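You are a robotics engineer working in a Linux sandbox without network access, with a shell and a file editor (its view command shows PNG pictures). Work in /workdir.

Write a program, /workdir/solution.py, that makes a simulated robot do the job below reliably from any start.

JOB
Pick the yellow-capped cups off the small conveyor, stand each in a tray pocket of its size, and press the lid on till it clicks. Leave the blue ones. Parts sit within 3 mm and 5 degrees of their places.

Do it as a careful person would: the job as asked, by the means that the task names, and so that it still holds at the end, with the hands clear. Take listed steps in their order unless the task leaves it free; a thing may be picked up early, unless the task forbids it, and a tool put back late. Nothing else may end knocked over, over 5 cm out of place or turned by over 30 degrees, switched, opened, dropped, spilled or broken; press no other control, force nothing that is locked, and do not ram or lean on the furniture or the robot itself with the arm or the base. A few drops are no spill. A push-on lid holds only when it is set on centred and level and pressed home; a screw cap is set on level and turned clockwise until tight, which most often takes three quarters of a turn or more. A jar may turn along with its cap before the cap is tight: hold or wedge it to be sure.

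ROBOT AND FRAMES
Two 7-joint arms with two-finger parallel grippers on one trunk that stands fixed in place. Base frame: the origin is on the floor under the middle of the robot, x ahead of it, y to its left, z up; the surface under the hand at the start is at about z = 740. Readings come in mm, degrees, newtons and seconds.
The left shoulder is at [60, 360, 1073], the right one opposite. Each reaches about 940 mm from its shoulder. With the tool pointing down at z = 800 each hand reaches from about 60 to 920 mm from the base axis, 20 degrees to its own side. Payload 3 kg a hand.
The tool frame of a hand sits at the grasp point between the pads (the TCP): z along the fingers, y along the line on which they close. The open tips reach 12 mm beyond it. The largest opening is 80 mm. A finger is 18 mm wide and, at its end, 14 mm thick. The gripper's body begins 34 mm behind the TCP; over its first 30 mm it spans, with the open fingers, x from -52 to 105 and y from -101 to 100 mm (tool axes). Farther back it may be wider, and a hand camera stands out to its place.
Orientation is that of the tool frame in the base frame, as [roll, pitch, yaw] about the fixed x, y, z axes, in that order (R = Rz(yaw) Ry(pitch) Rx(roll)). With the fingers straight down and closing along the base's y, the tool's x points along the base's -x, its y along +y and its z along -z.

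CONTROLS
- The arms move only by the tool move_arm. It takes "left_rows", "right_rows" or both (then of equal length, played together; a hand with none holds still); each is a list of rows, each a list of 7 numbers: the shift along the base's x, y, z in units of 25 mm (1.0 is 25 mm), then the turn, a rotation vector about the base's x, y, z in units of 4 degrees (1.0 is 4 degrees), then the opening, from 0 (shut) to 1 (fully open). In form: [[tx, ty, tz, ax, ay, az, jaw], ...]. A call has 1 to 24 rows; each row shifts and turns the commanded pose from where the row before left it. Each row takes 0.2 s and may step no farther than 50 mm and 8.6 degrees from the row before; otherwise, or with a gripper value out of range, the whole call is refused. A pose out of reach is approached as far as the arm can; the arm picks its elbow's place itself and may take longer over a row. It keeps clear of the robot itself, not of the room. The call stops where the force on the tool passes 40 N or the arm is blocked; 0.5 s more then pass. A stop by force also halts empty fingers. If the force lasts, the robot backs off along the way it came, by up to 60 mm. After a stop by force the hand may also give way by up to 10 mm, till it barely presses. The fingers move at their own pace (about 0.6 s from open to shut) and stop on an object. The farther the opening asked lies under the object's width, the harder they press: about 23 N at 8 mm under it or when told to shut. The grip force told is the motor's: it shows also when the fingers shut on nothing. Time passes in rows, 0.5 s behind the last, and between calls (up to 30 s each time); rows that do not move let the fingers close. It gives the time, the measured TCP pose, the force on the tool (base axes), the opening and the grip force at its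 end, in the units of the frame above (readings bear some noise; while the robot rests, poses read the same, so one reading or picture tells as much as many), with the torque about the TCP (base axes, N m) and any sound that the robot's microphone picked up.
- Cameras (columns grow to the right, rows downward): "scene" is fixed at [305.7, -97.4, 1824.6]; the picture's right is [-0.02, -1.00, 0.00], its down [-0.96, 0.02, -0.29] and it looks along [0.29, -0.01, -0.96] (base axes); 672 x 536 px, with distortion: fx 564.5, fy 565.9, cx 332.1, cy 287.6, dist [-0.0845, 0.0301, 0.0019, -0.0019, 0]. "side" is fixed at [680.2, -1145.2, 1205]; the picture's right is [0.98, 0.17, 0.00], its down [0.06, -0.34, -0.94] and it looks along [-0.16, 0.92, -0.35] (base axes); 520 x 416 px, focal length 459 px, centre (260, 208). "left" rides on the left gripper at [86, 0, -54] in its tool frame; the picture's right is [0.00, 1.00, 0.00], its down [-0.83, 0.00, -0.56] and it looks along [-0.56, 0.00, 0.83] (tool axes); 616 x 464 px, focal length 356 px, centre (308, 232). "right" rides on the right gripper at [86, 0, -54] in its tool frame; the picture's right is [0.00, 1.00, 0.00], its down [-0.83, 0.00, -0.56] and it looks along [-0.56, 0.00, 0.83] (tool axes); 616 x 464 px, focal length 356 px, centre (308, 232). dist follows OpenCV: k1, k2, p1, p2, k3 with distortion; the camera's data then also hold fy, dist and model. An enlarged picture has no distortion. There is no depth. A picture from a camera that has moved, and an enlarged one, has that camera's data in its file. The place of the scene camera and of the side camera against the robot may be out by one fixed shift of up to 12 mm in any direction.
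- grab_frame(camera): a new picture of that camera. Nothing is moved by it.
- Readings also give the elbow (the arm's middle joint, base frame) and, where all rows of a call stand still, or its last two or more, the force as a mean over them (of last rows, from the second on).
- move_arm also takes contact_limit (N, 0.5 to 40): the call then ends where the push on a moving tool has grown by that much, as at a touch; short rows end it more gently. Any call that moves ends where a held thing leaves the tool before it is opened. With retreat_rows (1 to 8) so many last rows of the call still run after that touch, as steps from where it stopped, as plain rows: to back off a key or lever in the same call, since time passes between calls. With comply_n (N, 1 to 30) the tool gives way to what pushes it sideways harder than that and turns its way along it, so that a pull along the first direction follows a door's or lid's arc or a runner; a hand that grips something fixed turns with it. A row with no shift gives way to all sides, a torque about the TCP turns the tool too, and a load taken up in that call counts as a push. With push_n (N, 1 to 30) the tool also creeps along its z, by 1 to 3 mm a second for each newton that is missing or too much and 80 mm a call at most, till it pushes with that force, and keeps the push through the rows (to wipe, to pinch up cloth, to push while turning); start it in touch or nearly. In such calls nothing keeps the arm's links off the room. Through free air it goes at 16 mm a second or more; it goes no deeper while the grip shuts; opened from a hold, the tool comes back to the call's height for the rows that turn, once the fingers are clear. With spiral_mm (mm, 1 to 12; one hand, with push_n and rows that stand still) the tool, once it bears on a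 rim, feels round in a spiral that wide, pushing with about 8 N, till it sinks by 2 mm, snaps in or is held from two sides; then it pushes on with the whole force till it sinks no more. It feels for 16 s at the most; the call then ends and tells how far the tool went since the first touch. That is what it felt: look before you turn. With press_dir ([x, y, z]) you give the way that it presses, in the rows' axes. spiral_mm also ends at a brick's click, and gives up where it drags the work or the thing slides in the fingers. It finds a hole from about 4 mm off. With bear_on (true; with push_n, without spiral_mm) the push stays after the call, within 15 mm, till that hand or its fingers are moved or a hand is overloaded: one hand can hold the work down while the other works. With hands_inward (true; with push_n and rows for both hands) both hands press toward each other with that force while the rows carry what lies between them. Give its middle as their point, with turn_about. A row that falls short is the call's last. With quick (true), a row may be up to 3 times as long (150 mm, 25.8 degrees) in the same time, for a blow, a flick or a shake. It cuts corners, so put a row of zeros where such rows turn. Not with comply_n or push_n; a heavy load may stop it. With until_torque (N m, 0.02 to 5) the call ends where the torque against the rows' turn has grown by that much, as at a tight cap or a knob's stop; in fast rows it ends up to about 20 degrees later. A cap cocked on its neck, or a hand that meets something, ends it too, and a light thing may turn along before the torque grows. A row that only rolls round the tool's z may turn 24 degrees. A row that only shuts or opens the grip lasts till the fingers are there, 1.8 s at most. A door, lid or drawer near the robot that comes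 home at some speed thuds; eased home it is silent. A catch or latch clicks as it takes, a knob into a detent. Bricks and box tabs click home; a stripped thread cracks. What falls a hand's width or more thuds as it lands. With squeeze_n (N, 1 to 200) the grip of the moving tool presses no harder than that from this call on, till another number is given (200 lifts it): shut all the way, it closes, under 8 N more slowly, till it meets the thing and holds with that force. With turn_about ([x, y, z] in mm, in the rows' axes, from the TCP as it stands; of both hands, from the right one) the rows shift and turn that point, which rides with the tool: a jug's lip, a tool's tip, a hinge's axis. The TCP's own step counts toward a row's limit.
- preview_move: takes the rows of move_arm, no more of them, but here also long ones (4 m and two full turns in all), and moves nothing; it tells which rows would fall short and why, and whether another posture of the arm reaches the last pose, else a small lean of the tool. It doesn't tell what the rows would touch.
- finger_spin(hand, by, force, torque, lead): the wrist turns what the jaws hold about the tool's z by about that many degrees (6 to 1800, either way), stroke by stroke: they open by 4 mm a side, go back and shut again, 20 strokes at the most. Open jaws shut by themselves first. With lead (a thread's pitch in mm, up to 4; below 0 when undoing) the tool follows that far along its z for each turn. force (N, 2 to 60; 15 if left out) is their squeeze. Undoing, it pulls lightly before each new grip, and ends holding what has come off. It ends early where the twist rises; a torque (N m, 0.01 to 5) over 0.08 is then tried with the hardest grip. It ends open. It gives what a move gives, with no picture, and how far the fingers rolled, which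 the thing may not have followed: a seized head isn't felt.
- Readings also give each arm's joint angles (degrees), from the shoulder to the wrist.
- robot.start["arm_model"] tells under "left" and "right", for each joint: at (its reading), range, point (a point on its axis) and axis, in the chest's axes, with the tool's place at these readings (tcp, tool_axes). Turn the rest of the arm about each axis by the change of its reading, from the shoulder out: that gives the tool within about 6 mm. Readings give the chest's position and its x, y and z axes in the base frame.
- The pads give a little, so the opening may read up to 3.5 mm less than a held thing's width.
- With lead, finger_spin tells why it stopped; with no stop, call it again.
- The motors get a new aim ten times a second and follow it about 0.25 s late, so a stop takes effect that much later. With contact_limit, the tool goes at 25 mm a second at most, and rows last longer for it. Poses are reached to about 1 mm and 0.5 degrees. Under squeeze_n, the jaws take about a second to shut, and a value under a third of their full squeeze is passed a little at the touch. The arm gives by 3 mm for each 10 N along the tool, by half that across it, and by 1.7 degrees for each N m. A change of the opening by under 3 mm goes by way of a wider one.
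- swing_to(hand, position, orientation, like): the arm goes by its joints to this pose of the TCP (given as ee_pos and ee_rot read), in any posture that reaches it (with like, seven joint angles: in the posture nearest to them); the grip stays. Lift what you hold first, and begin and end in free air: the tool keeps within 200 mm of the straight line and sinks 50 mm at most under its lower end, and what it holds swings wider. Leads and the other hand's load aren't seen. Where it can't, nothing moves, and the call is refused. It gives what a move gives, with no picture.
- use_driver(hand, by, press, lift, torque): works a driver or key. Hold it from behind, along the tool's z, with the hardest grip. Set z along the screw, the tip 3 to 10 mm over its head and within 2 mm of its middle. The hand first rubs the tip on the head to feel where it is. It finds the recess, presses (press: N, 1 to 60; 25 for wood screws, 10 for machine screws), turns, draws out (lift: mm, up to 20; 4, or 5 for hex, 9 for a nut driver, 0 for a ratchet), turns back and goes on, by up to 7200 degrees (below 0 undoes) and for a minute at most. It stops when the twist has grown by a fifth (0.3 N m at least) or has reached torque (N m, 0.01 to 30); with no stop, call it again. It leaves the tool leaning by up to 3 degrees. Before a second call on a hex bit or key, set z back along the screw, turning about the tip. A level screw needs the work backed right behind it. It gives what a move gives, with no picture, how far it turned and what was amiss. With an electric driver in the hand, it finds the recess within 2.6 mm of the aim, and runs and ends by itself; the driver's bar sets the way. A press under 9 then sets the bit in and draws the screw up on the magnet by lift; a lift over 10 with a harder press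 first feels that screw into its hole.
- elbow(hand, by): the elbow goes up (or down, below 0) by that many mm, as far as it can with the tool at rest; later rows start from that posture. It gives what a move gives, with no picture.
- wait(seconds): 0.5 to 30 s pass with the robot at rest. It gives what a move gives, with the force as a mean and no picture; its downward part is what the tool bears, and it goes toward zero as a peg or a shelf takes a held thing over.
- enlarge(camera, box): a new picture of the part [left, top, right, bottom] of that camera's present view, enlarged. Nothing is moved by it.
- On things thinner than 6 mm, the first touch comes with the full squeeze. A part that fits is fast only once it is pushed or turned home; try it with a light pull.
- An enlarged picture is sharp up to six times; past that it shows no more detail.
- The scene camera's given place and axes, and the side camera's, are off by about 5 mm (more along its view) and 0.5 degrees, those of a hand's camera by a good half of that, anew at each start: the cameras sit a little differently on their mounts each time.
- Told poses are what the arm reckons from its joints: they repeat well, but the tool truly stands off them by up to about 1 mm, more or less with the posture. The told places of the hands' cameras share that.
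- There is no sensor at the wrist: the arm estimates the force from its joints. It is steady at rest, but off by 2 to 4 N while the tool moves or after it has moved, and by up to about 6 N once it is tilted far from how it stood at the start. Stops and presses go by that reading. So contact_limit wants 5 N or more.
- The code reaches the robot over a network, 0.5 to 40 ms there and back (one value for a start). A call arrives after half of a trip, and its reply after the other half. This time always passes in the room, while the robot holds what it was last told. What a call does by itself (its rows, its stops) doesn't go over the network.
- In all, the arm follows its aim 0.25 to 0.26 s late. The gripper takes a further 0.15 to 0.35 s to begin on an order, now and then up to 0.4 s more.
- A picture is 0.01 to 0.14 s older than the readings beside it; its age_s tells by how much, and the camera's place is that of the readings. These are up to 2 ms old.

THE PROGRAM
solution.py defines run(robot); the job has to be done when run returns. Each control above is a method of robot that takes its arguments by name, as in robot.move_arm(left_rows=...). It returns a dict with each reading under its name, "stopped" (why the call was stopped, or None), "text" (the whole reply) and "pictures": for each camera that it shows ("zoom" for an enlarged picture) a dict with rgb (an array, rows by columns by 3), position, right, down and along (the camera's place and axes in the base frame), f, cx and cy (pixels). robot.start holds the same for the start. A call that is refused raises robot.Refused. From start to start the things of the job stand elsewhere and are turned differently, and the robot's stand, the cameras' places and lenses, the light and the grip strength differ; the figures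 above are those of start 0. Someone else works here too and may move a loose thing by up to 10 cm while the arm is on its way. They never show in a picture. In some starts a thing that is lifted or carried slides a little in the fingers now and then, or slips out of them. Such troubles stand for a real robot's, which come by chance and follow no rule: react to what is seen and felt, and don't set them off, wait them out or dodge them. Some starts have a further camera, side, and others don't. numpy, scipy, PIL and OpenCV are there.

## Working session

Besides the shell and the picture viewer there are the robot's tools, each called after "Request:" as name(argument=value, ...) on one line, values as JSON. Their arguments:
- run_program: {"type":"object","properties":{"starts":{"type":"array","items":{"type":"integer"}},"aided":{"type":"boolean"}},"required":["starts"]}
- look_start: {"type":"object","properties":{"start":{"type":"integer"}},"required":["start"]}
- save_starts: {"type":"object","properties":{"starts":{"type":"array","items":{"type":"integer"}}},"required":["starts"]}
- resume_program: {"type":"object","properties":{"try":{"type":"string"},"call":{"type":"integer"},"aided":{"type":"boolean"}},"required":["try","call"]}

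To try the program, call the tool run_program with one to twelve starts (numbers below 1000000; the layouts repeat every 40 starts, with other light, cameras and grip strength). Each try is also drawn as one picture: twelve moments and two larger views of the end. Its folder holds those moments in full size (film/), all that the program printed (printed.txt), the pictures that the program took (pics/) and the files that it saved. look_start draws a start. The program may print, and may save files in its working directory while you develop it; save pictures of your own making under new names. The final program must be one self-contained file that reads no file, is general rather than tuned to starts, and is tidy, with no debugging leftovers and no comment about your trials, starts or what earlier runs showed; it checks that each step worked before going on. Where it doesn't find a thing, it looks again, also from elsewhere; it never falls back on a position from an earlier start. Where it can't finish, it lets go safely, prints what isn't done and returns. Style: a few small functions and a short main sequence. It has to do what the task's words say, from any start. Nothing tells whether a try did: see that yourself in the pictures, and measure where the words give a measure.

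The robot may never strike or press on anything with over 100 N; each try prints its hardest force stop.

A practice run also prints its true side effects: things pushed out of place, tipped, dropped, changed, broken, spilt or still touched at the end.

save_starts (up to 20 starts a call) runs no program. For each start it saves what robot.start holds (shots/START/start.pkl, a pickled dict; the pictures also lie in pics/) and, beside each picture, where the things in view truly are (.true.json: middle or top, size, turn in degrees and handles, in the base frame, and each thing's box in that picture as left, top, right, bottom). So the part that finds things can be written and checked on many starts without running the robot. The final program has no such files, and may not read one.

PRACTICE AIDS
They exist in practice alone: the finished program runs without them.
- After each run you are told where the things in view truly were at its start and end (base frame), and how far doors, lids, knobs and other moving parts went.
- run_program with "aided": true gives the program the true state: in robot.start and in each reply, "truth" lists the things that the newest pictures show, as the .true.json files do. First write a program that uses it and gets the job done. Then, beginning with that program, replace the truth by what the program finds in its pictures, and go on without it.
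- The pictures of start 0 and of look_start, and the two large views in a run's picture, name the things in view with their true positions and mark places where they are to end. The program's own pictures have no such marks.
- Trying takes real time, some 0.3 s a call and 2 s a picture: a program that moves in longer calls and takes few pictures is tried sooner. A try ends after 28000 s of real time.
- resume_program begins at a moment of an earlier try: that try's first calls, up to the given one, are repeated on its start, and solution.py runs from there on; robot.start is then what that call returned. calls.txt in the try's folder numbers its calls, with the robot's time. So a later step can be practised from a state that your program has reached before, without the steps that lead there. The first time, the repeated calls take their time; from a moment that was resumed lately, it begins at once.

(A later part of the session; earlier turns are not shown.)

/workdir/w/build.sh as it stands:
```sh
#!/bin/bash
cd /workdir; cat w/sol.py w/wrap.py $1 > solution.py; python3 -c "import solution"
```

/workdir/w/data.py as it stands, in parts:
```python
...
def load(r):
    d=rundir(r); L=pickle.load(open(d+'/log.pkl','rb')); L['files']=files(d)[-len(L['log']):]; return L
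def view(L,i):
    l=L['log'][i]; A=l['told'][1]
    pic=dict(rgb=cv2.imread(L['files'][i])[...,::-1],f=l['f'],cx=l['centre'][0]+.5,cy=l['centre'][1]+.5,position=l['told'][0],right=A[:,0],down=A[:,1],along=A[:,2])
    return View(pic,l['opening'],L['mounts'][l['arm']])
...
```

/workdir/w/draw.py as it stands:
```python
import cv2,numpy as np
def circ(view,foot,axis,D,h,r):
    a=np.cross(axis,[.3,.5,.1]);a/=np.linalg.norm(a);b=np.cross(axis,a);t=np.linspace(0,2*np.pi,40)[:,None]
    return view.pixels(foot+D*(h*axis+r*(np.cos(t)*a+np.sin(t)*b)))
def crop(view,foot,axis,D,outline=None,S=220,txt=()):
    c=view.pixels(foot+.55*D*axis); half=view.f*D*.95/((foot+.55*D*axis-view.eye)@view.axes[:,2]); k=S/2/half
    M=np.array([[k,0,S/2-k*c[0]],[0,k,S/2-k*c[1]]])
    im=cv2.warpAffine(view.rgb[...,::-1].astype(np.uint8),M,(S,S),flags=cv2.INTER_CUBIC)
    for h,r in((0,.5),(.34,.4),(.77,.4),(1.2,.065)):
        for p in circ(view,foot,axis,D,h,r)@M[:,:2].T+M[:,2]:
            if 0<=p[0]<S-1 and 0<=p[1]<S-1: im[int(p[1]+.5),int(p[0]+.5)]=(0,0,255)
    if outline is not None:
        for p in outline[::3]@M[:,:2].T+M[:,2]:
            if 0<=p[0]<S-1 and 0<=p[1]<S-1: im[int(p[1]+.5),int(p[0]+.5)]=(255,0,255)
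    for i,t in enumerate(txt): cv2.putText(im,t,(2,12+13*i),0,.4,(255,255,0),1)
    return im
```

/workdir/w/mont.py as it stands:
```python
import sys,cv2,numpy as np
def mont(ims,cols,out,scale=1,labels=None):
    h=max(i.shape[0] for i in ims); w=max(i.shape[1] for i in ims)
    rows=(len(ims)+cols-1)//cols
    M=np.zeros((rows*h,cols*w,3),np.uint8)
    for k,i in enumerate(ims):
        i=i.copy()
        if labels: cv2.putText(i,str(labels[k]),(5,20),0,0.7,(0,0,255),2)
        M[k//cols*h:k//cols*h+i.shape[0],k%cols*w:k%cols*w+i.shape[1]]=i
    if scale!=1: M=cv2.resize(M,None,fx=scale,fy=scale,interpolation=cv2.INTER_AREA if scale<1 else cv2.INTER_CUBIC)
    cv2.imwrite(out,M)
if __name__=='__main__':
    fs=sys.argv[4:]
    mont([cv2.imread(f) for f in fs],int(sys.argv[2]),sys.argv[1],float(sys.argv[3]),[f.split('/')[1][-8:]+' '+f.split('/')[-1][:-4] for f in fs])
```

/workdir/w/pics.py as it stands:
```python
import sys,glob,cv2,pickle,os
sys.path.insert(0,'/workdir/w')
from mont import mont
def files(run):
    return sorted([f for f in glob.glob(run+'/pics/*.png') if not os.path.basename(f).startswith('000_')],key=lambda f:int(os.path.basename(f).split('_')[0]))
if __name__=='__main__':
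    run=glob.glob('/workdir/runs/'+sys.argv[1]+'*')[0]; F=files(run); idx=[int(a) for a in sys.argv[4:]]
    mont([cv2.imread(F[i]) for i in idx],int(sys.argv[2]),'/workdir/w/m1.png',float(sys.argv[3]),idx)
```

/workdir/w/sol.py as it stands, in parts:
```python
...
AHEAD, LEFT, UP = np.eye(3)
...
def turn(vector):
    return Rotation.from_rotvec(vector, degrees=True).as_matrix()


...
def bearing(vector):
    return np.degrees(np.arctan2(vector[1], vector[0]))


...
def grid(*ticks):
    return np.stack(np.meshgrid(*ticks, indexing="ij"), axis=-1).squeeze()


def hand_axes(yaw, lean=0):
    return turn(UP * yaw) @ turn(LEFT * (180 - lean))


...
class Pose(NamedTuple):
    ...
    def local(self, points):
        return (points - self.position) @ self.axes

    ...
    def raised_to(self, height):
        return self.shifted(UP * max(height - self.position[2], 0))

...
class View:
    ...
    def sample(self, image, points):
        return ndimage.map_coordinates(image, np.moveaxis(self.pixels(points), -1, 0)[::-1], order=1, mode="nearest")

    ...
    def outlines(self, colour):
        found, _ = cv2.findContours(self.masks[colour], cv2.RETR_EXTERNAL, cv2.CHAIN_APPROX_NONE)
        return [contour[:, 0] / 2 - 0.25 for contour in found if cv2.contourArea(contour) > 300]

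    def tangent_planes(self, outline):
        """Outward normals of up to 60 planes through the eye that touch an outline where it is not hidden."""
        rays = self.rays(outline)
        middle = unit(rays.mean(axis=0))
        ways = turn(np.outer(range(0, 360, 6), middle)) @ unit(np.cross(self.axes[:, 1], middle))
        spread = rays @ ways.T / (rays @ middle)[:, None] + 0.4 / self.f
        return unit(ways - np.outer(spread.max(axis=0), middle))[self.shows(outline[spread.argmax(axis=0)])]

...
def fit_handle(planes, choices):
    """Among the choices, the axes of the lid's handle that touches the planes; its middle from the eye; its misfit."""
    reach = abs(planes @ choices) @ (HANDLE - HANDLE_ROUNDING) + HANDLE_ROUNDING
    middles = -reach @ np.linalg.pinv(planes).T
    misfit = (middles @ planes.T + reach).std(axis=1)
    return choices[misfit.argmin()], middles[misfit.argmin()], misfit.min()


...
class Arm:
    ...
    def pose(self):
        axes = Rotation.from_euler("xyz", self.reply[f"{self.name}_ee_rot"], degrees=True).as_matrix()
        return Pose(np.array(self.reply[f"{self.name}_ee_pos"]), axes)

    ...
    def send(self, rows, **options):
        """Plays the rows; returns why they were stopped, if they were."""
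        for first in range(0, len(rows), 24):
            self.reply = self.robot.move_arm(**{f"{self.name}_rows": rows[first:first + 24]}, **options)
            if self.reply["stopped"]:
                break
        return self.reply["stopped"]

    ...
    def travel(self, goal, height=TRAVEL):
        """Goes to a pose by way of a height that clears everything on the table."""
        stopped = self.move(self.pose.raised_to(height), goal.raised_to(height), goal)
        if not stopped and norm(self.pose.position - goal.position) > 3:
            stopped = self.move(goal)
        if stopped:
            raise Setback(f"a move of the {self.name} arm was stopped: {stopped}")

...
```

View /workdir/w/m1.png

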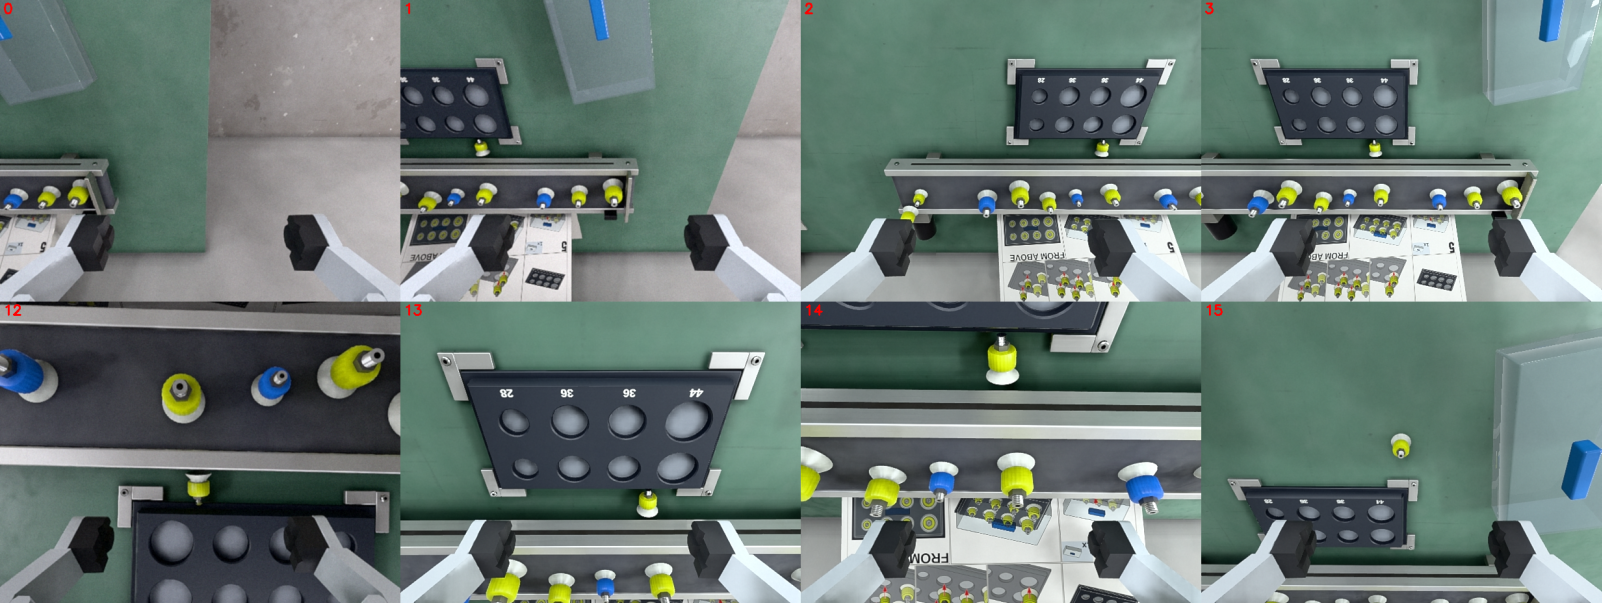

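```bash
cd /workdir/w; cat > t.py <<'E'
from data import *
L=load('9.0'); ims=[]
for i in(13,5):
    v=view(L,i); c=np.array([614.5,-220.6,750])
    P=c+grid(np.arange(100,-100,-.4),np.arange(160,-160,-.4),0)
    im=np.stack([v.sample(v.rgb[...,k],P) for k in(2,1,0)],-1).astype(np.uint8).copy()
    for a in range(-160,161,10): cv2.line(im,(int((160-a)/.4),0),(int((160-a)/.4),30 if a%50==0 else 12),(0,0,255))
    for a in range(-100,101,10): cv2.line(im,(0,int((100-a)/.4)),(30 if a%50==0 else 12,int((100-a)/.4)),(0,0,255))
    ims.append(im)
mont(ims,2,'m1.png')
E
python3 t.py; cat > probe.py <<'E'
def run(robot):
    global print
    print=_bi.print
    a=Arm(robot,'right',-1)
    for jaw,lean in((0,0),(22,0),(35,0),(22,30),(22,-45)):
        a.jaw=jaw; p=Pose(np.array([450,-400,775.]),hand_axes(0,lean)); a.travel(p,780)
        a.send([[0,0,-.04,0,0,0,jaw/80]]*36,contact_limit=6); print(jaw,lean,a.pose.position,a.reply['right_wrist_force'],bool(a.reply['stopped']))
    a.travel(p.raised_to(900))
E
./build.sh w/probe.py
```

```text
(no output)
```

Request:
run_program(starts=[0], aided=true)

```text
start 0: the program ran to its end; ended at 41 s after 11 calls; force stops 0; side effects: none; picture: runs/010_start0/film.png
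truly, at the start (base frame, mm): large yellow-capped cup middle [777.0, 129.0, 828.0], turned -73.0 degrees; large yellow-capped cup middle [779.0, -340.0, 828.0], turned -53.0 degrees; medium yellow-capped cup middle [792.0, 55.0, 823.0], turned 25.0 degrees; medium yellow-capped cup middle [785.0, -144.0, 823.0], turned 65.0 degrees; medium yellow-capped cup middle [809.0, -275.0, 823.0], turned 58.0 degrees; medium yellow-capped cup middle [851.0, -591.0, 826.0], turned 78.0 degrees; small yellow-capped cup middle [705.0, -159.0, 752.0], turned -57.0 degrees; small yellow-capped cup middle [798.0, -557.0, 819.0], turned 170.0 degrees; clear lid middle [448.0, 98.0, 783.0], turned -168.0 degrees
truly, at the end (base frame, mm): large yellow-capped cup middle [777.0, 129.0, 828.0], turned -73.0 degrees; large yellow-capped cup middle [779.0, -340.0, 828.0], turned -53.0 degrees; medium yellow-capped cup middle [792.0, 55.0, 823.0], turned 25.0 degrees; medium yellow-capped cup middle [785.0, -144.0, 823.0], turned 65.0 degrees; medium yellow-capped cup middle [809.0, -275.0, 823.0], turned 58.0 degrees; medium yellow-capped cup middle [851.0, -591.0, 826.0], turned 78.0 degrees; small yellow-capped cup middle [705.0, -159.0, 752.0], turned -57.0 degrees; small yellow-capped cup middle [798.0, -557.0, 819.0], turned 170.0 degrees; clear lid middle [448.0, 98.0, 783.0], turned -168.0 degrees; black pocket tray middle [615.0, -220.0, 749.0], turned -90.0 degrees; large blue-capped cup middle [807.0, -410.0, 828.0], turned -50.0 degrees; small blue-capped cup middle [797.0, -215.0, 819.0], turned -70.0 degrees
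0 0 [ 450.6 -400.1  752.8] [0.1, 1.9, 0.6] True
22 0 [ 450.  -400.   752.9] [0.3, 0.2, 0.7] True
35 0 [ 449.9 -399.7  752.8] [0.8, 0.7, 0.0] True
22 30 [ 450.2 -400.8  755.5] [0.1, 2.0, -0.2] True
22 -45 [ 449.5 -399.2  755.4] [-1.1, 0.7, -0.5] True
```

View /workdir/w/m1.png

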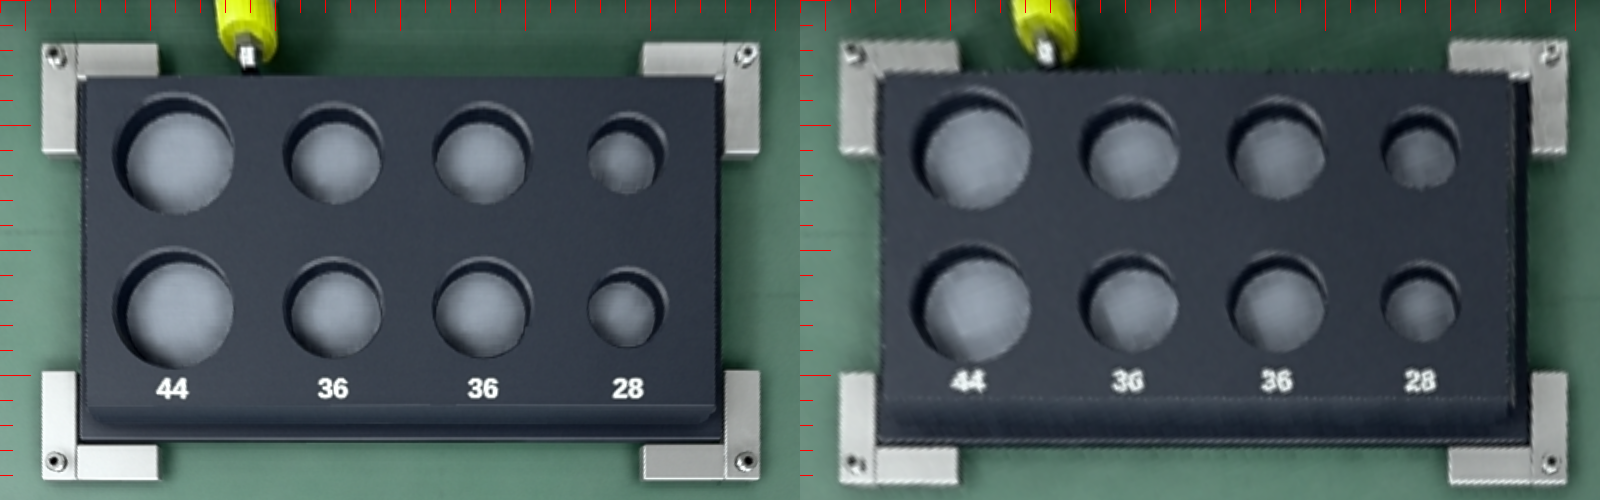

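```bash
cd /workdir/w; cat > t.py <<'E'
from data import *
ims=[]
for r in('9.0','9.2','9.3','9.5'):
    L=load(r); n=len(L['log'])
    for i in(n-3,n-2,n-1):
        v=view(L,i); im=v.rgb[...,::-1].astype(np.uint8).copy(); l=L['log'][i]; hand=Pose(*l['pose'])
        t=[t for t in l['truth'] if 'lid' in t['name']][0]
        O=v.outlines('blue')
        for o in O: cv2.polylines(im,[np.int32(o+.5)],True,(0,0,255))
        o=max(O,key=len); P=v.tangent_planes(o)
        if i==n-2:
            ch=hand.axes@turn(np.outer(np.arange(165,195.1,.5),LEFT)); a,s,m=fit_handle(P,ch); a2,s2,m2=fit_handle(P,ch[30:31])
            print(r,'held',len(P),hand.local(v.eye+s),round(np.degrees(a[2,0]),1),round(m,2),'| level',hand.local(v.eye+s2),round(m2,2),'true',hand.local(np.array(t['centre'])+[0,0,31.7]))
        else:
            a,s,m=fit_handle(P,turn(np.outer(np.arange(0,180,.25),UP))); print(r,i,len(P),v.eye+s-np.array(t['centre'])-[0,0,31.7],round(bearing(a[:,0]),1),t['yaw'],round(m,2),t['centre'])
        ims.append(im)
mont(ims,6,'m1.png',.45)
E
python3 t.py; tail -22 ../runs/009_start3/log.txt | cut -c1-180
```

```text
9.0 57 60 [-0.84 -0.54 -0.05] 11.7 -168.0 0.06 [448.0, 99.0, 783.0]
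9.0 held 30 [-1.84  0.58 10.72] -11.1 0.05 | level [-1.23  0.56  4.71] 0.07 true [-2.08 -0.21  4.01]
9.0 59 60 [-0.65 -0.55 -0.51] 89.8 -90.0 0.1 [614.0, -219.0, 789.0]
9.2 38 60 [ 1.55 -0.26  1.51] 48.2 -131.0 0.08 [531.0, 259.0, 783.0]
9.2 held 31 [-0.31  0.95  6.25] -2.2 0.03 | level [-0.17  0.95  5.11] 0.04 true [-0.67 -0.2   5.5 ]
9.2 40 60 [1.16 0.71 0.89] 89.8 -90.0 0.08 [564.0, -122.0, 789.0]
9.3 53 60 [ 2.17 -1.64  0.97] 159.5 -20.0 0.13 [425.0, 126.0, 783.0]
9.3 held 28 [-0.73 -0.46  7.78] -6.8 0.05 | level [-0.05 -0.46  4.17] 0.05 true [-2.22 -0.13  4.69]
9.3 55 60 [ 0.39 -2.79 -0.08] 89.5 -90.0 0.15 [566.0, -170.0, 789.0]
9.5 40 60 [-0.5   0.43  0.27] 5.8 -174.0 0.07 [525.0, 187.0, 783.0]
9.5 held 28 [-1.34  0.79  6.73] -6.3 0.05 | level [-0.66  0.79  3.12] 0.05 true [-0.98  0.11  4.2 ]
9.5 42 60 [-1.11  0.36  0.27] 89.8 -90.0 0.11 [615.0, -120.0, 789.0]
  #235 PIC 52 inspect_tray
FIT_TRAY [ 566.  -172.8  740. ] 0.31  (0.0s)
   seen b28(745,-167,818)/5 | loose 0 missing 0 lid [424.8 126.6 741.7] 159.8
  #236 t364 r 22  [424.5, 127.0, 908.7] [179.8, -0.4, -20.2] F [-0.6, -0.5, -0.9] op 79.9  
  #237 PIC 53 pick_lid
   seen  | loose 0 missing 0 lid [427.2 124.4 741. ] 159.5
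  #238 t365 r 1  [424.6, 126.9, 908.8] [179.8, -0.4, -20.3] F [-0.1, -0.3, -1.1] op 40.1  
  #239 t366 r 3  [427.4, 124.8, 900.2] [-179.9, 0.0, -20.3] F [-0.8, 0.3, 0.0] op 40.1  
  #240 t370 r 3 {'contact_limit': 8} [426.6, 124.5, 819.5] [-179.9, 0.1, -20.8] F [-1.2, 0.6, 1.2] op 40.1  
  #241 t371 r 1  [427.0, 124.0, 819.3] [-179.9, 0.1, -20.8] F [0.4, 0.0, -0.6] op 18.0  
  #242 t372 r 1  [426.7, 124.9, 850.3] [-180.0, 0.1, -20.3] F [-0.8, 1.2, -4.5] op 18.0  
  #243 t375 r 14  [566.9, -173.2, 894.4] [179.8, -0.3, -89.6] F [0.2, 0.2, -1.4] op 18.0  
  #244 PIC 54 press_lid
  #245 t379 r 2 {'contact_limit': 8} [566.1, -173.5, 826.6] [-179.8, 0.4, -89.8] F [0.5, 0.8, -1.7] op 18.0 stopped in row 2 (right hand): the force on the tool changed by as much 
  #246 t381 r 10 {'push_n': 22} [566.0, -173.2, 825.1] [-179.8, 0.4, -89.9] F [-5.7, -3.1, 21.4] op 18.0  snap
  #247 t383 r 1  [566.0, -173.2, 825.1] [-179.8, 0.4, -89.9] F [1.0, 1.1, 1.2] op 28.8  
  #248 t384 r 2  [565.4, -172.9, 891.0] [-179.8, 0.3, -89.9] F [-1.2, 0.6, -0.1] op 28.8  
  #249 PIC 55 press_lid
   seen  | loose 0 missing 6 lid [ 566.4 -172.8  745.9] 89.5
Done.
  #250 t388 r 16  [330.6, -619.7, 1033.4] [179.8, 0.2, 179.9] F [0.6, 0.4, 0.5] op 28.8  
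END t 388.5 calls 250 pics 56
```

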